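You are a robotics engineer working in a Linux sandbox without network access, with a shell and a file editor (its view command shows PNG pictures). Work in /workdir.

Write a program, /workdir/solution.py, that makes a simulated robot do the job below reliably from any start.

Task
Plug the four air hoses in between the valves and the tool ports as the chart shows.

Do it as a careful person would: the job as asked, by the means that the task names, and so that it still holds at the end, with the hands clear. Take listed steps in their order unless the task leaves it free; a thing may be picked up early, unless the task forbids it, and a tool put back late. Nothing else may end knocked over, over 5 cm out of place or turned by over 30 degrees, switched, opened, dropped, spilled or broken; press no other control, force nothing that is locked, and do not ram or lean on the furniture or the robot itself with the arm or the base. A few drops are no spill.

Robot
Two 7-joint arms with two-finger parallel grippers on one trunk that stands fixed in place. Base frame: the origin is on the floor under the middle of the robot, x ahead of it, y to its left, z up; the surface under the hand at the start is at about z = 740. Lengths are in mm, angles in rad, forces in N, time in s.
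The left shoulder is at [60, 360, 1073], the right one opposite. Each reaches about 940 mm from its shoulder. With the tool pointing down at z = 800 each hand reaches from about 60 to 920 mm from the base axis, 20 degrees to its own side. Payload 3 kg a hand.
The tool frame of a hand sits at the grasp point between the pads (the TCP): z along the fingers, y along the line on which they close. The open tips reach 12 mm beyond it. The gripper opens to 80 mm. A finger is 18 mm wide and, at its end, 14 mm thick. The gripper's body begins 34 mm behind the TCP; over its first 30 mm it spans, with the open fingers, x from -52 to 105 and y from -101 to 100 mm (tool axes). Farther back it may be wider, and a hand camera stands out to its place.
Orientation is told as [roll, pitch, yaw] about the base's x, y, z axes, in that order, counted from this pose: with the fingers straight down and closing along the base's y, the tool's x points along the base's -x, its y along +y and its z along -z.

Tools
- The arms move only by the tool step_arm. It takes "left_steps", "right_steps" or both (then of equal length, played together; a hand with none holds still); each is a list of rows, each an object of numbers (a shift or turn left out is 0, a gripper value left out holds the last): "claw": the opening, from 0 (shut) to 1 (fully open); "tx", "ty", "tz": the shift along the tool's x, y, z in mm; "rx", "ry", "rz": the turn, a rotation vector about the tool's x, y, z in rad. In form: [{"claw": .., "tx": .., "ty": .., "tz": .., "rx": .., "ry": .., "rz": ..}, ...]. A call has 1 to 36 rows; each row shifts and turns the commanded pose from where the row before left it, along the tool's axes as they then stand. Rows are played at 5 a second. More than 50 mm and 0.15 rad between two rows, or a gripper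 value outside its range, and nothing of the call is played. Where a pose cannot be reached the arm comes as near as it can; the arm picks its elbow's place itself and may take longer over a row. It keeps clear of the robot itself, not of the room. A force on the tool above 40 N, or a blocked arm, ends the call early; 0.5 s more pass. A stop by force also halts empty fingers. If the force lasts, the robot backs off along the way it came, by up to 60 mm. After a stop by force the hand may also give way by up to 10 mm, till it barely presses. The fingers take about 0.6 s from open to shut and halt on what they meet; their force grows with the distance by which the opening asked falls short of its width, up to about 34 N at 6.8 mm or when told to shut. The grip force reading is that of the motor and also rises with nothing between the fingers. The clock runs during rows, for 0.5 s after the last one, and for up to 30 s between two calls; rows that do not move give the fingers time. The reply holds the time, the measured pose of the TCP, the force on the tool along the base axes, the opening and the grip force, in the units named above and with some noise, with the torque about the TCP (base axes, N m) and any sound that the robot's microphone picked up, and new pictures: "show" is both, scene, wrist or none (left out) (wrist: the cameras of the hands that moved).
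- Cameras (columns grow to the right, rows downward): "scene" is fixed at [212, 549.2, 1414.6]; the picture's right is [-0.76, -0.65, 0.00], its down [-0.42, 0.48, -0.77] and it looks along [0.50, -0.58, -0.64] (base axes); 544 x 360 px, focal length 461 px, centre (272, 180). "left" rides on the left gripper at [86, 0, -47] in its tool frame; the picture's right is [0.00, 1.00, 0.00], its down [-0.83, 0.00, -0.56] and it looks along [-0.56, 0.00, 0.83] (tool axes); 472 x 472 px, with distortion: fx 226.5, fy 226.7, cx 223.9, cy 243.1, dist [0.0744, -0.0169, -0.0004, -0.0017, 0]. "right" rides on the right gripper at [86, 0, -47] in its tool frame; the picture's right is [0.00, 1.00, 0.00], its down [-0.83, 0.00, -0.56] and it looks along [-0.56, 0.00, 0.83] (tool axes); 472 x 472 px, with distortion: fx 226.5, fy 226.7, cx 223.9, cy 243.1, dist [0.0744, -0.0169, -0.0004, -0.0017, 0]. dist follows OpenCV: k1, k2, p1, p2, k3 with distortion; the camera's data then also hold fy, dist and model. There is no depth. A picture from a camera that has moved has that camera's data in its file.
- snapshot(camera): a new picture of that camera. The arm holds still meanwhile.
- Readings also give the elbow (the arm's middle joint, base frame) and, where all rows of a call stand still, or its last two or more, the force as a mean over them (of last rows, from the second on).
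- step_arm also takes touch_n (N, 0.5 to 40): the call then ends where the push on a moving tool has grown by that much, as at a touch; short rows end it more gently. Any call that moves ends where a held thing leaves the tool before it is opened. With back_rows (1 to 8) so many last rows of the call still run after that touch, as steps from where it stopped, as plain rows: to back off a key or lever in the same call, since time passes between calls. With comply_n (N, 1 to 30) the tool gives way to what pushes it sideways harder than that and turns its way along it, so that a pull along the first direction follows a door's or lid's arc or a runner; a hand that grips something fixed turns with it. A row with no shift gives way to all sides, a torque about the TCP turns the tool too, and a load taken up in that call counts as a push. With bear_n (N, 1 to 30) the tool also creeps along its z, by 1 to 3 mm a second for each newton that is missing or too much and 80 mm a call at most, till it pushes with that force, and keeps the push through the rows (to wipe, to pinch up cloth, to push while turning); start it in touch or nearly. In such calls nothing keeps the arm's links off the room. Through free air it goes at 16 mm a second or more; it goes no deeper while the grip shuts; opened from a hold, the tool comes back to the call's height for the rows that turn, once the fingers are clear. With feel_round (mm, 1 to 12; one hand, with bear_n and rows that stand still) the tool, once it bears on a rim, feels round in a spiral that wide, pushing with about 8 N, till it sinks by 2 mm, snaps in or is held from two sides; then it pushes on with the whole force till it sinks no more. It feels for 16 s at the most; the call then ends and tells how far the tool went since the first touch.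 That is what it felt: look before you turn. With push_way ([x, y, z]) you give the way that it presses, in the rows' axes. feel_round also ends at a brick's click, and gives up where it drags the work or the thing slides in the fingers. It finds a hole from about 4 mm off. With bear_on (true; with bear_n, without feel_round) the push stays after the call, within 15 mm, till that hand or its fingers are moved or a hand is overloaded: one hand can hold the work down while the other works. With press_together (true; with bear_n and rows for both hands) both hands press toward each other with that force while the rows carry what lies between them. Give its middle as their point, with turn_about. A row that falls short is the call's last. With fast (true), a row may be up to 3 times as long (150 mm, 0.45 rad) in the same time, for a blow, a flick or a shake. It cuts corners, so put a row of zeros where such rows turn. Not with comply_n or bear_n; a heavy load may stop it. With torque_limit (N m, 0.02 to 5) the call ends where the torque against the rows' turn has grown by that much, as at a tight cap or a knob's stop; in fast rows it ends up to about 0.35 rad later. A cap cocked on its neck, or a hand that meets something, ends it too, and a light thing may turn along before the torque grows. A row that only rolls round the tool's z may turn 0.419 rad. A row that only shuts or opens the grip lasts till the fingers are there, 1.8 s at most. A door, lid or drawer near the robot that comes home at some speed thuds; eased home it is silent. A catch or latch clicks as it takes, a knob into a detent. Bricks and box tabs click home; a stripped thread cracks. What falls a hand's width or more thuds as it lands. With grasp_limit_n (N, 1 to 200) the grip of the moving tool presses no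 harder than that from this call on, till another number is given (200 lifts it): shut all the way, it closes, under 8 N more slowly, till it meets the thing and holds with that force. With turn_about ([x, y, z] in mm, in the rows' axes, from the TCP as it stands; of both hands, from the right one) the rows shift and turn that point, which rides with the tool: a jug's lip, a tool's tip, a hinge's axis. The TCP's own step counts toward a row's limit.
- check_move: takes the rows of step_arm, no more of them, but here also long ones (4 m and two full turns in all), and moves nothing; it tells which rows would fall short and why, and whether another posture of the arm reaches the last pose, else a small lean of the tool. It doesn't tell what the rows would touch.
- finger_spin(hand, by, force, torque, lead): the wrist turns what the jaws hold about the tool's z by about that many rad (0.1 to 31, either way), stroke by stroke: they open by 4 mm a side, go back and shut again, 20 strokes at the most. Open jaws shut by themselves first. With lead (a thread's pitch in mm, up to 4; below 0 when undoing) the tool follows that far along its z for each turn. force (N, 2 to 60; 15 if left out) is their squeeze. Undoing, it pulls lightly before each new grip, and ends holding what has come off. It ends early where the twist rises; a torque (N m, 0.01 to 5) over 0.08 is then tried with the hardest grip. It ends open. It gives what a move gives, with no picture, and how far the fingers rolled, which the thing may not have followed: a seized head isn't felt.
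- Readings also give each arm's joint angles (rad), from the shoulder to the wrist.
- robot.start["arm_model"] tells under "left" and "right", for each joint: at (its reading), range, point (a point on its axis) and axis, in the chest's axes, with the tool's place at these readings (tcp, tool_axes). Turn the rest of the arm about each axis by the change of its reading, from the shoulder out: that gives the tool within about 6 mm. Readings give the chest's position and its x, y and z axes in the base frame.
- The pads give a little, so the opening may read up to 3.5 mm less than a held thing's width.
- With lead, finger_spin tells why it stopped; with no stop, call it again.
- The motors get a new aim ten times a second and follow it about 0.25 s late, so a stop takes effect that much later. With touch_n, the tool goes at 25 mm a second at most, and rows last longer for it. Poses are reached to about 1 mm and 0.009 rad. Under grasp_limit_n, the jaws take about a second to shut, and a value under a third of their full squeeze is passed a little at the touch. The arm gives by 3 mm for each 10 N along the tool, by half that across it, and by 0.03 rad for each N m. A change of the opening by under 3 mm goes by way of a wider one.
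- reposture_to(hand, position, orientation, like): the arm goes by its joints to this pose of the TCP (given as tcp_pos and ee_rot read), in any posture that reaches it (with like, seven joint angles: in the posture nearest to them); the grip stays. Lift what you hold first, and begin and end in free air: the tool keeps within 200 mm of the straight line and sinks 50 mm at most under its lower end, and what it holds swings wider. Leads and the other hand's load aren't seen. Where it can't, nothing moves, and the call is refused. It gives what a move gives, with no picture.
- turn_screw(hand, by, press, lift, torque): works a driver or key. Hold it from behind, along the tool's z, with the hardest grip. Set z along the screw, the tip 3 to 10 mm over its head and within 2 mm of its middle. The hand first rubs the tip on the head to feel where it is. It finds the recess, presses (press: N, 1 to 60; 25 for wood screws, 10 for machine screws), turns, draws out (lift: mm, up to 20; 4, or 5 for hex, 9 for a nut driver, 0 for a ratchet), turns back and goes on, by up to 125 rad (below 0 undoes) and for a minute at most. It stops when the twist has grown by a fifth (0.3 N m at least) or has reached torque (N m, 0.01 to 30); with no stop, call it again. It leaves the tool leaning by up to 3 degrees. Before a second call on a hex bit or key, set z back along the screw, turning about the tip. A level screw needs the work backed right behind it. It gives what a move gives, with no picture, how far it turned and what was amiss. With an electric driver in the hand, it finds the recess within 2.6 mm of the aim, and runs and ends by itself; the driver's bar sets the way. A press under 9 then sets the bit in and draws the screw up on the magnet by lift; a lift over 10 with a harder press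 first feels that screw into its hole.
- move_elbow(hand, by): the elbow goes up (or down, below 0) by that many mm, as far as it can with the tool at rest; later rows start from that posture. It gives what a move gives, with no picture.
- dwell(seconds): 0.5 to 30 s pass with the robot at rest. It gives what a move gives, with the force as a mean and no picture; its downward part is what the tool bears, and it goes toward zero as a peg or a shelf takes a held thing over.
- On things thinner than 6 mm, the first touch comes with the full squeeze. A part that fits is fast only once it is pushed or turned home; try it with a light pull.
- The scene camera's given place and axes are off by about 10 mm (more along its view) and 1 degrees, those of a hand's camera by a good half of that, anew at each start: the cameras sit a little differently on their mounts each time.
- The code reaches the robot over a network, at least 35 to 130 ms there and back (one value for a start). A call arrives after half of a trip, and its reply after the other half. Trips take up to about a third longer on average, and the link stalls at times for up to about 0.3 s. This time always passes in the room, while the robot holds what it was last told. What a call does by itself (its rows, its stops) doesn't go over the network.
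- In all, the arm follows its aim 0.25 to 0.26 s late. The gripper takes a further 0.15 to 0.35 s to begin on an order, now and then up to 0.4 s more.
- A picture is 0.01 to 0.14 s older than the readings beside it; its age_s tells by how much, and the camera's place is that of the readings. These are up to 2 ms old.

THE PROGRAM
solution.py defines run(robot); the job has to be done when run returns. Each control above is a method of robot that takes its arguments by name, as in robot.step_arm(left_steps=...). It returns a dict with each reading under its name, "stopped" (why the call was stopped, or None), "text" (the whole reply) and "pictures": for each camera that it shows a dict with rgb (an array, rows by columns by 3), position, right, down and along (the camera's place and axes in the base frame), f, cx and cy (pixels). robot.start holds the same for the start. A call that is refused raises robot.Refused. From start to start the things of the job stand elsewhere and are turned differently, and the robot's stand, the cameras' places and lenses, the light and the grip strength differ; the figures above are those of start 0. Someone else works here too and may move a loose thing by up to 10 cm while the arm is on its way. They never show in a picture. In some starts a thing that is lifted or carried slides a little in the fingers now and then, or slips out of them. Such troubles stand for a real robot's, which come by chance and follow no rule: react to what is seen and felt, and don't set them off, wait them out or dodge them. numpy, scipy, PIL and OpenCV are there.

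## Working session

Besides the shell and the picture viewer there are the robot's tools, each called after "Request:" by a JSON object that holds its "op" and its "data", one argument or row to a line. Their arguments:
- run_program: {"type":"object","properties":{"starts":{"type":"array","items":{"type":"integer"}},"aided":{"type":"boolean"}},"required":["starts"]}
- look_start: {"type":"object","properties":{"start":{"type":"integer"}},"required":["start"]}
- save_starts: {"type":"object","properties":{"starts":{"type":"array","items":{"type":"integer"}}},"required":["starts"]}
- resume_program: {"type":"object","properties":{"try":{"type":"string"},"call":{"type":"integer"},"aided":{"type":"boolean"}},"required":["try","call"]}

Start 0 reads:
clock: 0.0
left_tcp_pos: [545.1, 167.9, 1101.0]
left_ee_rot: [0.0, 0.0, 0.0]
left_contact_force: [0.1, 0.5, -0.6]
left_moment: [0.0, -0.02, 0.01]
left_width: 80.1
left_finger_force: 0.0
left_joint angles: [0.281, -0.099, 0.094, 2.107, 0.01, 1.134, 0.37]
left_elbow: [107.3, 339.7, 1395.0]
right_tcp_pos: [605.7, -327.8, 1040.9]
right_ee_rot: [0.0, 0.0, 0.0]
right_contact_force: [-0.7, 0.1, -0.6]
right_moment: [-0.01, 0.01, -0.03]
right_width: 79.9
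right_finger_force: 0.1
right_joint angles: [0.068, 0.028, -0.009, 2.115, 0.0, 0.998, 0.058]
right_elbow: [150.0, -356.8, 1387.0]
chest position: [-0.0, -0.0, 1073.1]
chest axes: [[1.0, 0.0, 0.0], [0.0, 1.0, 0.0], [0.0, 0.0, 1.0]]
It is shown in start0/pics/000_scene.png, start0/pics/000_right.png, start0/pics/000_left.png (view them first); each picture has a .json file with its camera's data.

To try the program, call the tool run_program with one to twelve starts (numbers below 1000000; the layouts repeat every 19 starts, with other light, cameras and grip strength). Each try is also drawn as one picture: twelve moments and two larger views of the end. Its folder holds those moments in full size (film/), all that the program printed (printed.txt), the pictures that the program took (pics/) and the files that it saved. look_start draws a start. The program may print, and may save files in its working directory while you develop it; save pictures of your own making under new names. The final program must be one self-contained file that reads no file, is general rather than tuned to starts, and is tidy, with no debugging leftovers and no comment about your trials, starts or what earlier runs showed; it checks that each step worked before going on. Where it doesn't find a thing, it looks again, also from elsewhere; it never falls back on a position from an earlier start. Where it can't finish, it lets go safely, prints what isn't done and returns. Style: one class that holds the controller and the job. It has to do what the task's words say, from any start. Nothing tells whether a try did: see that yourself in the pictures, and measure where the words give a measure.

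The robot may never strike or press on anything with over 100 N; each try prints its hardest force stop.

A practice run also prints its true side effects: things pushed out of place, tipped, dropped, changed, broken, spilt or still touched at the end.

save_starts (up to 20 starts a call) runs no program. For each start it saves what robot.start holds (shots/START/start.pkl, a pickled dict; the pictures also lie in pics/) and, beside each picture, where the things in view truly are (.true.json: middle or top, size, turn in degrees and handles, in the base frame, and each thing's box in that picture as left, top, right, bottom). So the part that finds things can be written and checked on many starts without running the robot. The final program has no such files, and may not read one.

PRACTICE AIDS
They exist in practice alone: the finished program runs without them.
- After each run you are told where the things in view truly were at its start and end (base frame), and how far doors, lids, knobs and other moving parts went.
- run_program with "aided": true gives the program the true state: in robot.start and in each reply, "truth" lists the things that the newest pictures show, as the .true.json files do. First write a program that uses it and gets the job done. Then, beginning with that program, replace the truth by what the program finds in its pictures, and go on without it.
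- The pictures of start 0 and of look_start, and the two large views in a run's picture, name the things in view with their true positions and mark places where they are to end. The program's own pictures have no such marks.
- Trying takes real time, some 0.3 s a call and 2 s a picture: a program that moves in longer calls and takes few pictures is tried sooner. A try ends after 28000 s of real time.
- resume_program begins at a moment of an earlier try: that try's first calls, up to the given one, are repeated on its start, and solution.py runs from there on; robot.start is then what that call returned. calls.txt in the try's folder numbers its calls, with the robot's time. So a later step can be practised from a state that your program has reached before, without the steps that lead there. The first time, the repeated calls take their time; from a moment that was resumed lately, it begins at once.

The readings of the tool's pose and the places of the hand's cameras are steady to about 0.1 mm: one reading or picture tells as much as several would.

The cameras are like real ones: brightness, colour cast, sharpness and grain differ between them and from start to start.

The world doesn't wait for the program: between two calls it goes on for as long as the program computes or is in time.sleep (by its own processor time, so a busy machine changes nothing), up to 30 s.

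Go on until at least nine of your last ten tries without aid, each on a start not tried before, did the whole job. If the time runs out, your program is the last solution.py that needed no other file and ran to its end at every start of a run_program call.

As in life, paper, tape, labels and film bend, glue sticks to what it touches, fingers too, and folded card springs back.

```bash
cd /workdir; ls -laR . | head -50; cat start0/pics/*.json; nproc; free -g; python3 -c "import cv2, numpy, scipy, sys; print(cv2.__version__, numpy.__version__, scipy.__version__, sys.version)"; pip list 2>/dev/null
```

```text
.:
total 16
drwxr-xr-x  4 agent agent 4096 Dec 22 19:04 .
drwxr-xr-x 22 root  root  4096 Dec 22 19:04 ..
drwxr-xr-x  2 agent agent 4096 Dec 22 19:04 pics
drwxr-xr-x  3 agent agent 4096 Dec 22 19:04 start0

./pics:
total 8
drwxr-xr-x 2 agent agent 4096 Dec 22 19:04 .
drwxr-xr-x 4 agent agent 4096 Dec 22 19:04 ..

./start0:
total 12
drwxr-xr-x 3 agent agent 4096 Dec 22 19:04 .
drwxr-xr-x 4 agent agent 4096 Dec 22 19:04 ..
drwxr-xr-x 2 agent agent 4096 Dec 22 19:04 pics

./start0/pics:
total 844
drwxr-xr-x 2 agent agent   4096 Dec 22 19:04 .
drwxr-xr-x 3 agent agent   4096 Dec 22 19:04 ..
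-rw-r--r-- 1 agent agent    271 Jan  1  1970 000_left.json
-rw-r--r-- 1 agent agent 276245 Jan  1  1970 000_left.png
-rw-r--r-- 1 agent agent    274 Jan  1  1970 000_right.json
-rw-r--r-- 1 agent agent 256007 Jan  1  1970 000_right.png
-rw-r--r-- 1 agent agent    197 Jan  1  1970 000_scene.json
-rw-r--r-- 1 agent agent 303646 Jan  1  1970 000_scene.png
{"position": [459.7, 168.2, 1149.0], "right": [0.0001, 1.0, -0.0002], "down": [0.8268, 0.0, 0.5626], "along": [0.5626, -0.0002, -0.8268], "f": 226.5, "cx": 223.9, "cy": 243.1, "fy": 226.7, "dist": [0.0744, -0.0169, -0.0004, -0.0017, 0], "model": "radial", "age_s": 0.096}{"position": [520.6, -327.4, 1088.2], "right": [-0.0002, 1.0, -0.0001], "down": [0.8271, 0.0002, 0.5621], "along": [0.5621, 0.0001, -0.8271], "f": 226.5, "cx": 223.9, "cy": 243.1, "fy": 226.7, "dist": [0.0744, -0.0169, -0.0004, -0.0017, 0], "model": "radial", "age_s": 0.11}{"position": [212.0, 549.2, 1414.6], "right": [-0.7572, -0.6532, 0.0], "down": [-0.4173, 0.4837, -0.7694], "along": [0.5026, -0.5825, -0.6388], "f": 460.8, "cx": 272.0, "cy": 180.0, "age_s": 0.113}2
               total        used        free      shared  buff/cache   available
Mem:               3           0           3           0           0           3
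Swap:              0           0           0
4.12.0 2.3.5 1.16.1 3.13.15 (main, Aug  5 2026, 12:25:43) [GCC 15.3.0]
```

View /workdir/start0/pics/000_scene.png

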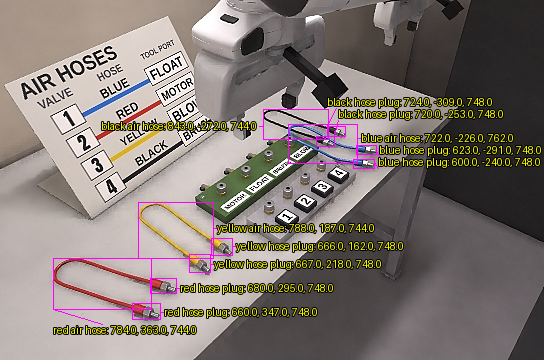

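View /workdir/start0/pics/000_right.png

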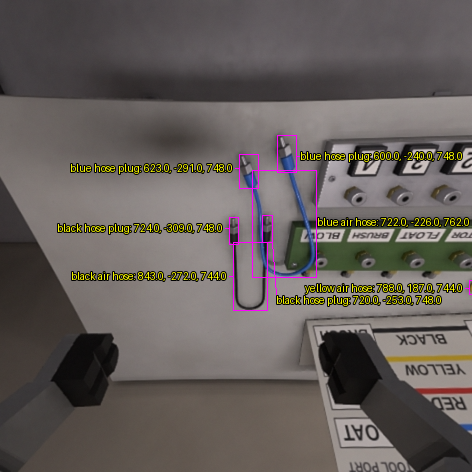

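View /workdir/start0/pics/000_left.png

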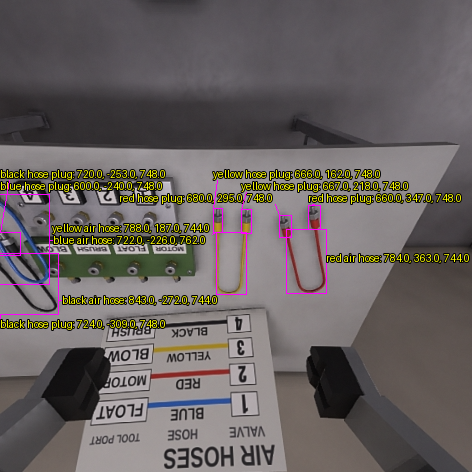

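Request:
{"op": "save_starts", "data": {
  "starts": [0,1,2,3,4,5,6,7,8,9,10,11,12,13,14,15,16,17,18]
}}

```text
shots/0: start.pkl, pics/000_scene.true.json, pics/000_right.true.json, pics/000_left.true.json
shots/1: start.pkl, pics/000_scene.true.json, pics/000_right.true.json, pics/000_left.true.json
shots/2: start.pkl, pics/000_scene.true.json, pics/000_right.true.json, pics/000_left.true.json
shots/3: start.pkl, pics/000_scene.true.json, pics/000_right.true.json, pics/000_left.true.json
shots/4: start.pkl, pics/000_scene.true.json, pics/000_right.true.json, pics/000_left.true.json
shots/5: start.pkl, pics/000_scene.true.json, pics/000_right.true.json, pics/000_left.true.json
shots/6: start.pkl, pics/000_scene.true.json, pics/000_right.true.json, pics/000_left.true.json
shots/7: start.pkl, pics/000_scene.true.json, pics/000_right.true.json, pics/000_left.true.json
shots/8: start.pkl, pics/000_scene.true.json, pics/000_right.true.json, pics/000_left.true.json
shots/9: start.pkl, pics/000_scene.true.json, pics/000_right.true.json, pics/000_left.true.json
shots/10: start.pkl, pics/000_scene.true.json, pics/000_right.true.json, pics/000_left.true.json
shots/11: start.pkl, pics/000_scene.true.json, pics/000_right.true.json, pics/000_left.true.json
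shots/12: start.pkl, pics/000_scene.true.json, pics/000_right.true.json, pics/000_left.true.json
shots/13: start.pkl, pics/000_scene.true.json, pics/000_right.true.json, pics/000_left.true.json
shots/14: start.pkl, pics/000_scene.true.json, pics/000_right.true.json, pics/000_left.true.json
shots/15: start.pkl, pics/000_scene.true.json, pics/000_right.true.json, pics/000_left.true.json
shots/16: start.pkl, pics/000_scene.true.json, pics/000_right.true.json, pics/000_left.true.json
shots/17: start.pkl, pics/000_scene.true.json, pics/000_right.true.json, pics/000_left.true.json
shots/18: start.pkl, pics/000_scene.true.json, pics/000_right.true.json, pics/000_left.true.json
```

Request:
{"op": "look_start", "data": {
  "start": 1
}}

```text
clock: 0.0
left_tcp_pos: [652.2, 196.9, 1071.2]
left_ee_rot: [0.0, 0.0, -0.002]
left_contact_force: [-0.2, 0.6, 0.6]
left_moment: [0.02, 0.02, 0.01]
left_width: 80.0
left_finger_force: 0.1
left_joint angles: [0.19, 0.201, 0.084, 1.81, -0.019, 1.133, 0.281]
left_elbow: [200.7, 328.3, 1368.0]
right_tcp_pos: [613.3, -326.8, 1045.3]
right_ee_rot: [0.0, 0.0, 0.0]
right_contact_force: [0.4, -0.1, 0.4]
right_moment: [-0.01, -0.01, 0.05]
right_width: 80.0
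right_finger_force: 0.1
right_joint angles: [0.07, 0.045, -0.009, 2.08, 0.0, 1.014, 0.061]
right_elbow: [156.3, -352.3, 1387.7]
chest position: [0.0, 0.1, 1073.0]
chest axes: [[1.0, -0.0004, 0.0], [0.0004, 1.0, 0.0], [0.0, 0.0, 1.0]]
pictures: runs/002_start1/pics/000_scene.png, runs/002_start1/pics/000_right.png, runs/002_start1/pics/000_left.png
```

```bash
cd /workdir; ls -R shots/0; cat shots/0/pics/000_scene.true.json; echo; python3 -c "
import pickle
s=pickle.load(open('shots/0/start.pkl','rb'))
for k,v in s.items():
    if k=='pictures':
        for c,p in v.items(): print(c,{a:(b if a!='rgb' else b.shape) for a,b in p.items()})
    else: print(k,v)
"
```

```text
shots/0:
pics
start.pkl

shots/0/pics:
000_left.json
000_left.png
000_left.true.json
000_right.json
000_right.png
000_right.true.json
000_scene.json
000_scene.png
000_scene.true.json
{"time_s": 0.0, "things": [{"name": "blue air hose", "centre": [722.0, -226.0, 762.0], "corners": [[645.0, -281.0, 748.0], [797.0, -237.0, 771.0], [776.0, -183.0, 781.0], [621.0, -230.0, 748.0]], "top_z": 781.0, "box": [288, 124, 357, 163]}, {"name": "blue hose plug", "centre": [600.0, -240.0, 748.0], "size": [18.0, 16.0, 48.0], "yaw": -65.0, "tilt": 90, "foot_top_z": [740.0, 756.0], "box": [353, 159, 374, 168]}, {"name": "blue hose plug", "centre": [623.0, -291.0, 748.0], "size": [18.0, 16.0, 48.0], "yaw": -66.0, "tilt": 90, "foot_top_z": [740.0, 757.0], "box": [356, 145, 376, 154]}, {"name": "red air hose", "centre": [784.0, 363.0, 744.0], "corners": [[702.0, 303.0, 748.0], [865.0, 371.0, 743.0], [851.0, 408.0, 743.0], [683.0, 355.0, 748.0]], "top_z": 748.0, "box": [53, 258, 151, 309]}, {"name": "red hose plug", "centre": [660.0, 347.0, 748.0], "size": [18.0, 16.0, 48.0], "yaw": -70.0, "tilt": 90, "foot_top_z": [740.0, 756.0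], "box": [132, 303, 160, 319]}, {"name": "red hose plug", "centre": [680.0, 295.0, 748.0], "size": [18.0, 16.0, 48.0], "yaw": -70.0, "tilt": 90, "foot_top_z": [740.0, 756.0], "box": [150, 278, 176, 293]}, {"name": "yellow air hose", "centre": [788.0, 187.0, 744.0], "corners": [[690.0, 162.0, 748.0], [866.0, 166.0, 743.0], [867.0, 205.0, 743.0], [691.0, 218.0, 748.0]], "top_z": 748.0, "box": [138, 202, 213, 258]}, {"name": "yellow hose plug", "centre": [667.0, 218.0, 748.0], "size": [18.0, 16.0, 48.0], "yaw": -91.0, "tilt": 90, "foot_top_z": [740.0, 756.0], "box": [189, 254, 210, 272]}, {"name": "yellow hose plug", "centre": [666.0, 162.0, 748.0], "size": [18.0, 16.0, 48.0], "yaw": -91.0, "tilt": 90, "foot_top_z": [740.0, 756.0], "box": [211, 238, 232, 255]}, {"name": "black air hose", "centre": [843.0, -272.0, 744.0], "corners": [[748.0, -307.0, 748.0], [923.0, -286.0, 743.0], [920.0, -248.0, 743.0], [744.0, -251.0, 748.0]], "top_z": 748.0, "box": [263, 109, 328, 139]}, {"name": "black hose plug", "centre": [720.0, -253.0, 748.0], "size": [18.0, 16.0, 48.0], "yaw": -86.0, "tilt": 90, "foot_top_z": [740.0, 756.0], "box": [316, 136, 334, 146]}, {"name": "black hose plug", "centre": [724.0, -309.0, 748.0], "size": [18.0, 16.0, 48.0], "yaw": -86.0, "tilt": 90, "foot_top_z": [740.0, 756.0], "box": [327, 126, 345, 136]}]}
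stopped None
text clock: 0.0
left_tcp_pos: [545.1, 167.9, 1101.0]
left_ee_rot: [0.0, 0.0, 0.0]
left_contact_force: [0.1, 0.5, -0.6]
left_moment: [0.0, -0.02, 0.01]
left_width: 80.1
left_finger_force: 0.0
left_joint angles: [0.281, -0.099, 0.094, 2.107, 0.01, 1.134, 0.37]
left_elbow: [107.3, 339.7, 1395.0]
right_tcp_pos: [605.7, -327.8, 1040.9]
right_ee_rot: [0.0, 0.0, 0.0]
right_contact_force: [-0.7, 0.1, -0.6]
right_moment: [-0.01, 0.01, -0.03]
right_width: 79.9
right_finger_force: 0.1
right_joint angles: [0.068, 0.028, -0.009, 2.115, 0.0, 0.998, 0.058]
right_elbow: [150.0, -356.8, 1387.0]
chest position: [-0.0, -0.0, 1073.1]
chest axes: [[1.0, 0.0, 0.0], [0.0, 1.0, 0.0], [0.0, 0.0, 1.0]]
clock 0.0
left_tcp_pos [545.1, 167.9, 1101.0]
left_ee_rot [0.0, 0.0, 0.0]
left_contact_force [0.1, 0.5, -0.6]
left_moment [0.0, -0.02, 0.01]
left_width 80.1
left_finger_force 0.0
left_joint angles [0.281, -0.099, 0.094, 2.107, 0.01, 1.134, 0.37]
left_elbow [107.3, 339.7, 1395.0]
right_tcp_pos [605.7, -327.8, 1040.9]
right_ee_rot [0.0, 0.0, 0.0]
right_contact_force [-0.7, 0.1, -0.6]
right_moment [-0.01, 0.01, -0.03]
right_width 79.9
right_finger_force 0.1
right_joint angles [0.068, 0.028, -0.009, 2.115, 0.0, 0.998, 0.058]
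right_elbow [150.0, -356.8, 1387.0]
chest position [-0.0, -0.0, 1073.1]
chest axes [[1.0, 0.0, 0.0], [0.0, 1.0, 0.0], [0.0, 0.0, 1.0]]
scene {'position': array([ 212. ,  549.2, 1414.6]), 'right': array([-0.7572, -0.6532,  0.    ]), 'down': array([-0.4173,  0.4837, -0.7694]), 'along': array([ 0.5026, -0.5825, -0.6388]), 'f': 460.8, 'cx': 272.0, 'cy': 180.0, 'age_s': 0.113, 'rgb': (360, 544, 3)}
right {'position': array([ 520.6, -327.4, 1088.2]), 'right': array([-2.e-04,  1.e+00, -1.e-04]), 'down': array([8.271e-01, 2.000e-04, 5.621e-01]), 'along': array([ 5.621e-01,  1.000e-04, -8.271e-01]), 'f': 226.5, 'cx': 223.9, 'cy': 243.1, 'fy': 226.7, 'dist': array([ 0.0744, -0.0169, -0.0004, -0.0017,  0.    ]), 'model': 'radial', 'age_s': 0.11, 'rgb': (472, 472, 3)}
left {'position': array([ 459.7,  168.2, 1149. ]), 'right': array([ 1.e-04,  1.e+00, -2.e-04]), 'down': array([0.8268, 0.    , 0.5626]), 'along': array([ 5.626e-01, -2.000e-04, -8.268e-01]), 'f': 226.5, 'cx': 223.9, 'cy': 243.1, 'fy': 226.7, 'dist': array([ 0.0744, -0.0169, -0.0004, -0.0017,  0.    ]), 'model': 'radial', 'age_s': 0.096, 'rgb': (472, 472, 3)}
arm_model {'left': {'at': [0.28047, -0.09931, 0.09372, 2.10591, 0.01012, 1.13446, 0.36949], 'range': [[-2.86234, 2.86234], [-1.72788, 1.72788], [-2.86234, 2.86234], [0.10472, 3.03687], [-2.86234, 2.86234], [-0.57596, 3.12414], [-3.64774, 2.07694]], 'point': [[60.0, 360.0, 0.0], [60.0, 360.0, 0.0], [29.9, 368.7, 314.4], [106.3, 338.6, 322.6], [463.1, 199.5, 235.1], [463.1, 199.5, 235.1], [545.1, 167.8, 128.1]], 'axis': [[0.0, 0.0, -1.0], [0.2768, 0.9609, 0.0], [0.0952, -0.0274, -0.9951], [0.3652, 0.9309, 0.0093], [-0.8452, 0.3273, 0.4225], [0.3612, 0.9325, 0.0], [-0.0001, 0.0, 1.0]], 'slides': [False, False, False, False, False, False, False], 'tcp': [545.1, 167.8,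 28.1], 'tool_axes': [[-1.0, 0.0001, -0.0001], [0.0001, 1.0, 0.0], [0.0001, 0.0, -1.0]]}, 'right': {'at': [0.06772, 0.02758, -0.00908, 2.11604, 0.00017, 0.99798, 0.05847], 'range': [[-2.86234, 2.86234], [-1.72788, 1.72788], [-2.86234, 2.86234], [0.10472, 3.03687], [-2.86234, 2.86234], [-0.57596, 3.12414], [-3.64774, 2.07694]], 'point': [[60.0, -360.0, 0.0], [60.0, -360.0, 0.0], [68.7, -359.4, 315.9], [151.0, -354.6, 313.6], [517.8, -333.1, 174.8], [517.8, -333.1, 174.8], [605.7, -327.9, 67.8]], 'axis': [[0.0, 0.0, 1.0], [-0.0677, 0.9977, 0.0], [0.0276, 0.0019, 0.9996], [-0.0586, 0.9983, -0.0002], [0.8389, 0.0491, -0.5421], [-0.0585, 0.9983, -0.0001], [0.0, -0.0001, -1.0]], 'slides': [False, False, False, False, False, False, False], 'tcp': [605.7, -327.9, -32.2], 'tool_axes': [[-1.0, -0.0001, 0.0], [-0.0001, 1.0, -0.0001], [0.0, -0.0001, -1.0]]}}
```

```bash
cd /workdir; mkdir -p tmp; python3 -c "
import cv2, numpy as np
for name,rng in (('a',range(0,9)),('b',range(9,18))):
    ims=[cv2.imread(f'shots/{i}/pics/000_scene.png') for i in rng]
    for i,im in zip(rng,ims): cv2.putText(im,str(i),(480,340),0,1,(0,255,0),2)
    cv2.imwrite(f'tmp/scene_{name}.png',np.vstack([np.hstack(ims[r*3:r*3+3]) for r in range(3)]))
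"
```

```text
(no output)
```

View /workdir/tmp/scene_a.png

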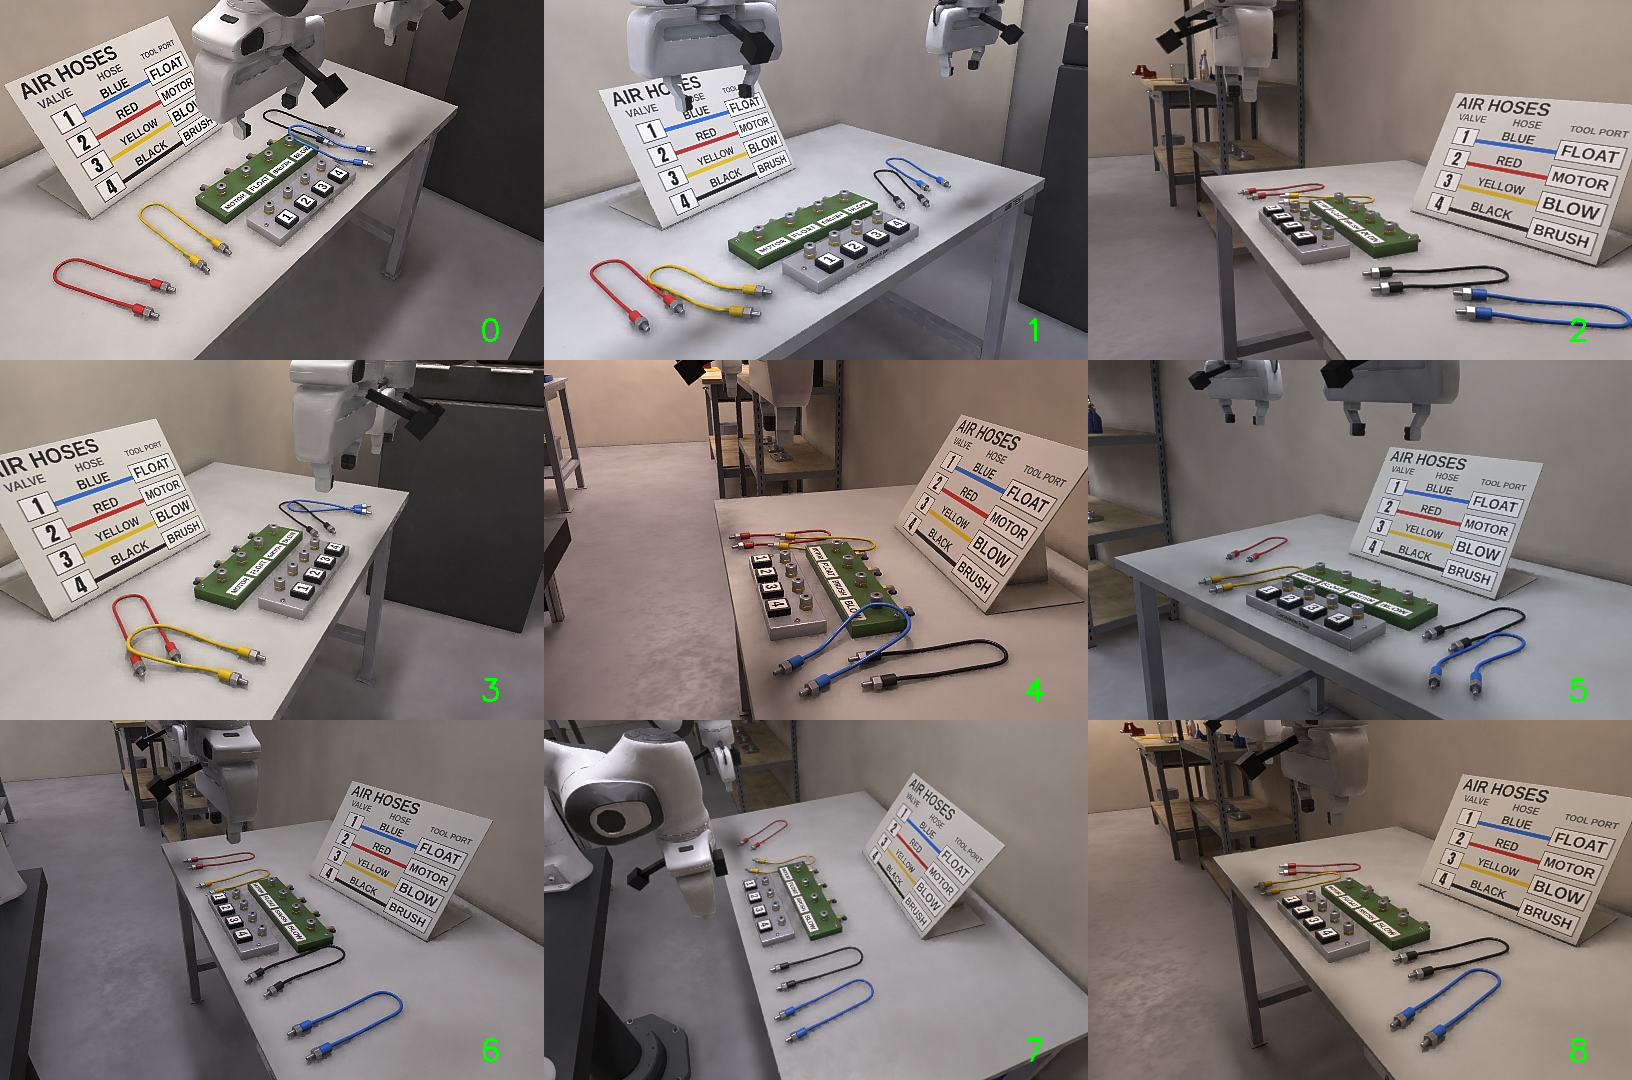

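View /workdir/tmp/scene_b.png

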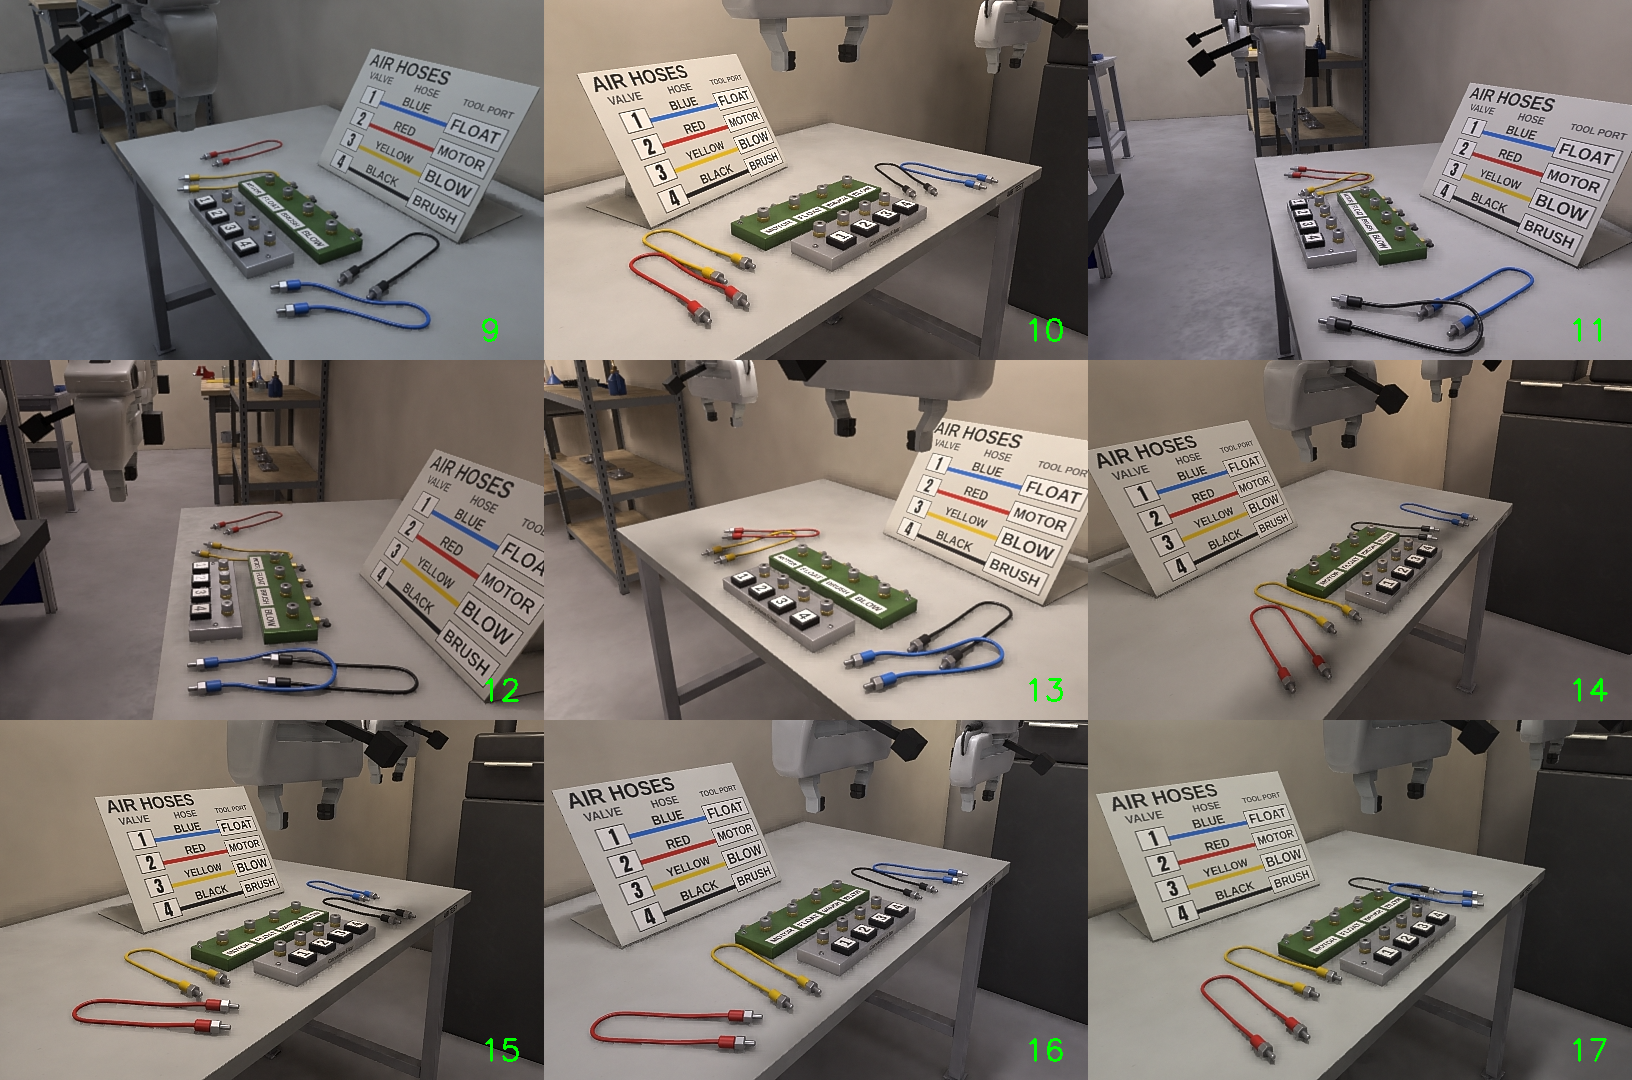

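```bash
cd /workdir; python3 -c "
import json,pickle
for i in range(19):
    T={}
    for c in ('scene','left','right'):
        for t in json.load(open(f'shots/{i}/pics/000_{c}.true.json'))['things']:
            T[(t['name'],tuple(t['centre']))]=t
    s=pickle.load(open(f'shots/{i}/start.pkl','rb'))
    print(i,s['left_tcp_pos'],s['right_tcp_pos'],s['chest position'],'f',s['pictures']['left']['f'],s['pictures']['left']['rgb'].shape,s['pictures']['right']['f'])
    for col in ('red','yellow','black','blue'):
        print('   ',col,[(t['centre'],t['yaw'],t.get('tilt')) for k,t in T.items() if k[0]==col+' hose plug'],[t['top_z'] for k,t in T.items() if k[0]==col+' air hose'])
    print('   ',set(k[0] for k in T if 'hose' not in k[0]))
"
python3 -c "
import cv2, numpy as np
ims=[]
for i in (1,3,4,11,12,13):
    for c in ('left','right'):
        im=cv2.imread(f'shots/{i}/pics/000_{c}.png'); cv2.putText(im,f'{i} {c}',(10,30),0,1,(0,255,0),2); ims.append(im)
cv2.imwrite('tmp/h.png',np.vstack([np.hstack(ims[r*4:r*4+4]) for r in range(3)]))
"
```

```text
0 [545.1, 167.9, 1101.0] [605.7, -327.8, 1040.9] [-0.0, -0.0, 1073.1] f 226.5 (472, 472, 3) 226.5
    red [([660.0, 347.0, 748.0], -70.0, 90), ([680.0, 295.0, 748.0], -70.0, 90)] [748.0]
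    yellow [([667.0, 218.0, 748.0], -91.0, 90), ([666.0, 162.0, 748.0], -91.0, 90)] [748.0]
    black [([720.0, -253.0, 748.0], -86.0, 90), ([724.0, -309.0, 748.0], -86.0, 90)] [748.0]
    blue [([600.0, -240.0, 748.0], -65.0, 90), ([623.0, -291.0, 748.0], -66.0, 90)] [781.0]
    set()
1 [652.2, 196.9, 1071.2] [613.3, -326.8, 1045.3] [0.0, 0.1, 1073.0] f 226.5 (472, 472, 3) 226.5
    red [([711.0, 322.0, 748.0], -90.0, 90), ([712.0, 266.0, 748.0], -89.0, 90)] [748.0]
    yellow [([622.0, 199.0, 748.0], -56.0, 90), ([654.0, 152.0, 748.0], -56.0, 90)] [748.0]
    black [([693.0, -266.0, 748.0], -122.0, 90), ([662.0, -312.0, 748.0], -122.0, 90)] [748.0]
    blue [([710.0, -380.0, 748.0], -114.0, 90), ([689.0, -432.0, 748.0], -113.0, 90)] [748.0]
    set()
2 [568.8, 244.0, 1082.2] [493.8, -188.8, 1029.7] [-0.0, -0.1, 1073.0] f 226.5 (472, 472, 3) 226.5
    red [([614.0, 300.0, 748.0], -80.0, 90), ([624.0, 245.0, 748.0], -80.0, 90)] [748.0]
    yellow [([698.0, 217.0, 748.0], -108.0, 90), ([678.0, 165.0, 748.0], -108.0, 90)] [748.0]
    black [([678.0, -277.0, 748.0], -104.0, 90), ([665.0, -331.0, 748.0], -104.0, 90)] [748.0]
    blue [([764.0, -399.0, 748.0], -123.0, 90), ([734.0, -446.0, 748.0], -123.0, 90)] [748.0]
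    set()
3 [514.4, 168.7, 1055.6] [545.7, -222.7, 995.8] [0.0, -0.0, 1073.0] f 226.5 (472, 472, 3) 226.5
    red [([764.0, 308.0, 748.0], -125.0, 90), ([732.0, 262.0, 748.0], -125.0, 90)] [748.0]
    yellow [([621.0, 266.0, 748.0], -91.0, 90), ([620.0, 209.0, 748.0], -91.0, 91)] [759.0]
    black [([695.0, -244.0, 748.0], -128.0, 90), ([664.0, -282.0, 749.0], -131.0, 88)] [750.0]
    blue [([621.0, -421.0, 749.0], 92.0, 89), ([630.0, -450.0, 750.0], 123.0, 96)] [755.0]
    set()
4 [581.1, 222.5, 1076.3] [596.6, -239.2, 1074.2] [0.0, -0.2, 1073.0] f 226.5 (472, 472, 3) 226.5
    red [([581.0, 233.0, 748.0], -89.0, 90), ([583.0, 177.0, 748.0], -88.0, 90)] [748.0]
    yellow [([683.0, 208.0, 748.0], -115.0, 90), ([659.0, 157.0, 748.0], -115.0, 90)] [749.0]
    black [([708.0, -268.0, 748.0], -89.0, 90), ([708.0, -324.0, 748.0], -89.0, 90)] [748.0]
    blue [([597.0, -261.0, 748.0], -63.0, 90), ([622.0, -311.0, 748.0], -63.0, 90)] [779.0]
    set()
5 [667.9, 181.0, 1082.9] [595.6, -227.5, 1085.5] [-0.2, -0.2, 1073.0] f 226.5 (472, 472, 3) 226.5
    red [([734.0, 341.0, 748.0], -67.0, 90), ([755.0, 289.0, 748.0], -67.0, 90)] [748.0]
    yellow [([599.0, 228.0, 748.0], -100.0, 90), ([589.0, 173.0, 748.0], -100.0, 90)] [748.0]
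    black [([718.0, -251.0, 748.0], -99.0, 90), ([709.0, -306.0, 748.0], -99.0, 90)] [748.0]
    blue [([600.0, -331.0, 748.0], -63.0, 90), ([626.0, -381.0, 748.0], -63.0, 90)] [748.0]
    set()
6 [588.2, 272.1, 1054.7] [546.6, -241.1, 1072.1] [0.1, 0.1, 1073.0] f 226.5 (472, 472, 3) 226.5
    red [([602.0, 351.0, 748.0], -90.0, 90), ([603.0, 295.0, 748.0], -90.0, 90)] [748.0]
    yellow [([597.0, 170.0, 748.0], -76.0, 90), ([611.0, 116.0, 748.0], -76.0, 90)] [748.0]
    black [([590.0, -248.0, 748.0], -69.0, 90), ([610.0, -301.0, 748.0], -69.0, 90)] [748.0]
    blue [([612.0, -406.0, 748.0], -83.0, 90), ([619.0, -462.0, 748.0], -83.0, 90)] [748.0]
    set()
7 [615.5, 266.8, 1005.2] [489.2, -254.6, 1013.8] [0.1, 0.0, 1072.9] f 226.5 (472, 472, 3) 226.5
    red [([635.0, 319.0, 748.0], -54.0, 90), ([668.0, 274.0, 748.0], -54.0, 90)] [748.0]
    yellow [([663.0, 187.0, 748.0], -127.0, 90), ([629.0, 142.0, 748.0], -126.0, 90)] [748.0]
    black [([607.0, -266.0, 748.0], -90.0, 90), ([607.0, -322.0, 748.0], -90.0, 90)] [748.0]
    blue [([584.0, -390.0, 748.0], -82.0, 90), ([592.0, -445.0, 748.0], -82.0, 90)] [748.0]
    set()
8 [604.4, 158.5, 1073.3] [554.4, -248.3, 1040.1] [0.1, -0.0, 1072.8] f 226.5 (472, 472, 3) 226.5
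    red [([704.0, 327.0, 748.0], -111.0, 90), ([684.0, 274.0, 748.0], -111.0, 90)] [748.0]
    yellow [([597.0, 225.0, 748.0], -89.0, 90), ([598.0, 170.0, 748.0], -89.0, 90)] [748.0]
    black [([710.0, -249.0, 748.0], -96.0, 90), ([704.0, -304.0, 748.0], -96.0, 90)] [748.0]
    blue [([608.0, -385.0, 748.0], -75.0, 90), ([622.0, -439.0, 748.0], -75.0, 90)] [748.0]
    set()
9 [549.5, 142.5, 1046.6] [462.7, -266.2, 1072.1] [-0.1, -0.0, 1073.1] f 226.5 (472, 472, 3) 226.5
    red [([721.0, 311.0, 748.0], -80.0, 90), ([730.0, 256.0, 748.0], -80.0, 90)] [748.0]
    yellow [([632.0, 212.0, 748.0], -112.0, 90), ([612.0, 160.0, 748.0], -112.0, 90)] [748.0]
    black [([728.0, -263.0, 748.0], -75.0, 90), ([742.0, -317.0, 748.0], -75.0, 90)] [748.0]
    blue [([626.0, -237.0, 748.0], -110.0, 90), ([607.0, -290.0, 748.0], -110.0, 90)] [748.0]
    set()
10 [493.2, 214.8, 1077.9] [532.7, -330.2, 1018.2] [-0.1, -0.2, 1072.8] f 226.5 (472, 472, 3) 226.5
    red [([632.0, 287.0, 748.0], -97.0, 90), ([626.0, 231.0, 748.0], -96.0, 90)] [748.0]
    yellow [([693.0, 220.0, 748.0], -87.0, 90), ([696.0, 164.0, 748.0], -87.0, 90)] [748.0]
    black [([673.0, -263.0, 748.0], -121.0, 90), ([648.0, -305.0, 748.0], -123.0, 90)] [748.0]
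    blue [([590.0, -395.0, 748.0], -91.0, 90), ([590.0, -450.0, 748.0], -90.0, 90)] [748.0]
    set()
11 [513.1, 212.7, 1046.0] [546.8, -262.8, 1033.6] [0.1, -0.1, 1073.0] f 226.5 (472, 472, 3) 226.5
    red [([654.0, 365.0, 748.0], -115.0, 90), ([630.0, 315.0, 748.0], -116.0, 90)] [748.0]
    yellow [([644.0, 173.0, 748.0], -59.0, 89), ([660.0, 139.0, 748.0], -65.0, 90)] [750.0]
    black [([624.0, -306.0, 749.0], -120.0, 90), ([594.0, -355.0, 749.0], -121.0, 92)] [764.0]
    blue [([735.0, -360.0, 748.0], -66.0, 90), ([758.0, -411.0, 748.0], -66.0, 90)] [748.0]
    set()
12 [506.9, 178.5, 1065.5] [527.8, -277.7, 1046.5] [-0.1, -0.1, 1072.9] f 226.5 (472, 472, 3) 226.5
    red [([647.0, 353.0, 748.0], -53.0, 90), ([680.0, 308.0, 748.0], -53.0, 90)] [748.0]
    yellow [([630.0, 218.0, 748.0], -121.0, 90), ([602.0, 170.0, 748.0], -120.0, 90)] [748.0]
    black [([723.0, -262.0, 748.0], -103.0, 90), ([711.0, -317.0, 748.0], -103.0, 90)] [748.0]
    blue [([608.0, -257.0, 748.0], -87.0, 90), ([610.0, -313.0, 748.0], -87.0, 90)] [753.0]
    set()
13 [673.6, 184.7, 1042.3] [544.9, -339.9, 1099.4] [0.1, -0.1, 1073.1] f 226.5 (472, 472, 3) 226.5
    red [([747.0, 315.0, 748.0], -124.0, 90), ([723.0, 284.0, 749.0], -130.0, 87)] [750.0]
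    yellow [([646.0, 242.0, 748.0], -90.0, 90), ([647.0, 186.0, 748.0], -90.0, 90)] [748.0]
    black [([715.0, -279.0, 748.0], -87.0, 90), ([717.0, -335.0, 748.0], -87.0, 90)] [748.0]
    blue [([621.0, -246.0, 748.0], -106.0, 90), ([606.0, -300.0, 748.0], -106.0, 90)] [750.0]
    set()
14 [624.7, 191.2, 1065.1] [641.9, -263.6, 1090.5] [-0.1, -0.2, 1073.0] f 226.5 (472, 472, 3) 226.5
    red [([619.0, 315.0, 748.0], -119.0, 90), ([592.0, 266.0, 748.0], -119.0, 90)] [748.0]
    yellow [([649.0, 178.0, 748.0], -108.0, 90), ([631.0, 125.0, 748.0], -108.0, 90)] [748.0]
    black [([651.0, -253.0, 748.0], -73.0, 90), ([667.0, -307.0, 748.0], -73.0, 90)] [748.0]
    blue [([616.0, -388.0, 748.0], -97.0, 90), ([609.0, -444.0, 748.0], -97.0, 90)] [748.0]
    set()
15 [489.3, 213.6, 1032.3] [614.7, -257.5, 1048.0] [-0.1, -0.0, 1073.1] f 226.5 (472, 472, 3) 226.5
    red [([600.0, 256.0, 748.0], -60.0, 90), ([629.0, 207.0, 748.0], -60.0, 90)] [748.0]
    yellow [([700.0, 201.0, 748.0], -95.0, 90), ([695.0, 145.0, 748.0], -95.0, 90)] [748.0]
    black [([599.0, -284.0, 748.0], -99.0, 90), ([589.0, -339.0, 748.0], -98.0, 90)] [748.0]
    blue [([727.0, -391.0, 748.0], -100.0, 90), ([716.0, -426.0, 748.0], -108.0, 90)] [748.0]
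    set()
16 [551.7, 145.6, 1051.7] [489.1, -188.0, 996.6] [-0.0, -0.2, 1073.0] f 226.5 (472, 472, 3) 226.5
    red [([597.0, 304.0, 748.0], -57.0, 90), ([628.0, 257.0, 748.0], -57.0, 90)] [748.0]
    yellow [([612.0, 197.0, 748.0], -100.0, 90), ([602.0, 142.0, 748.0], -100.0, 90)] [748.0]
    black [([638.0, -277.0, 748.0], -102.0, 90), ([626.0, -332.0, 748.0], -102.0, 90)] [748.0]
    blue [([599.0, -409.0, 748.0], -79.0, 90), ([610.0, -464.0, 748.0], -79.0, 90)] [748.0]
    set()
17 [519.7, 163.9, 1070.7] [477.7, -259.3, 1070.9] [-0.0, -0.1, 1073.0] f 226.5 (472, 472, 3) 226.5
    red [([627.0, 302.0, 748.0], -101.0, 90), ([616.0, 247.0, 748.0], -101.0, 90)] [748.0]
    yellow [([670.0, 172.0, 748.0], -86.0, 90), ([670.0, 117.0, 748.0], -86.0, 90)] [748.0]
    black [([707.0, -253.0, 748.0], -85.0, 90), ([712.0, -309.0, 748.0], -85.0, 90)] [748.0]
    blue [([596.0, -294.0, 748.0], -66.0, 90), ([619.0, -346.0, 748.0], -67.0, 90)] [759.0]
    set()
18 [498.0, 154.5, 1099.5] [558.6, -317.7, 994.8] [-0.2, 0.0, 1073.1] f 226.5 (472, 472, 3) 226.5
    red [([614.0, 269.0, 748.0], -106.0, 90), ([599.0, 216.0, 748.0], -106.0, 90)] [748.0]
    yellow [([611.0, 173.0, 750.0], -98.0, 94), ([605.0, 115.0, 749.0], -98.0, 90)] [784.0]
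    black [([699.0, -263.0, 748.0], -93.0, 90), ([695.0, -319.0, 748.0], -93.0, 90)] [748.0]
    blue [([591.0, -330.0, 748.0], -85.0, 90), ([596.0, -386.0, 748.0], -85.0, 90)] [748.0]
    set()
```

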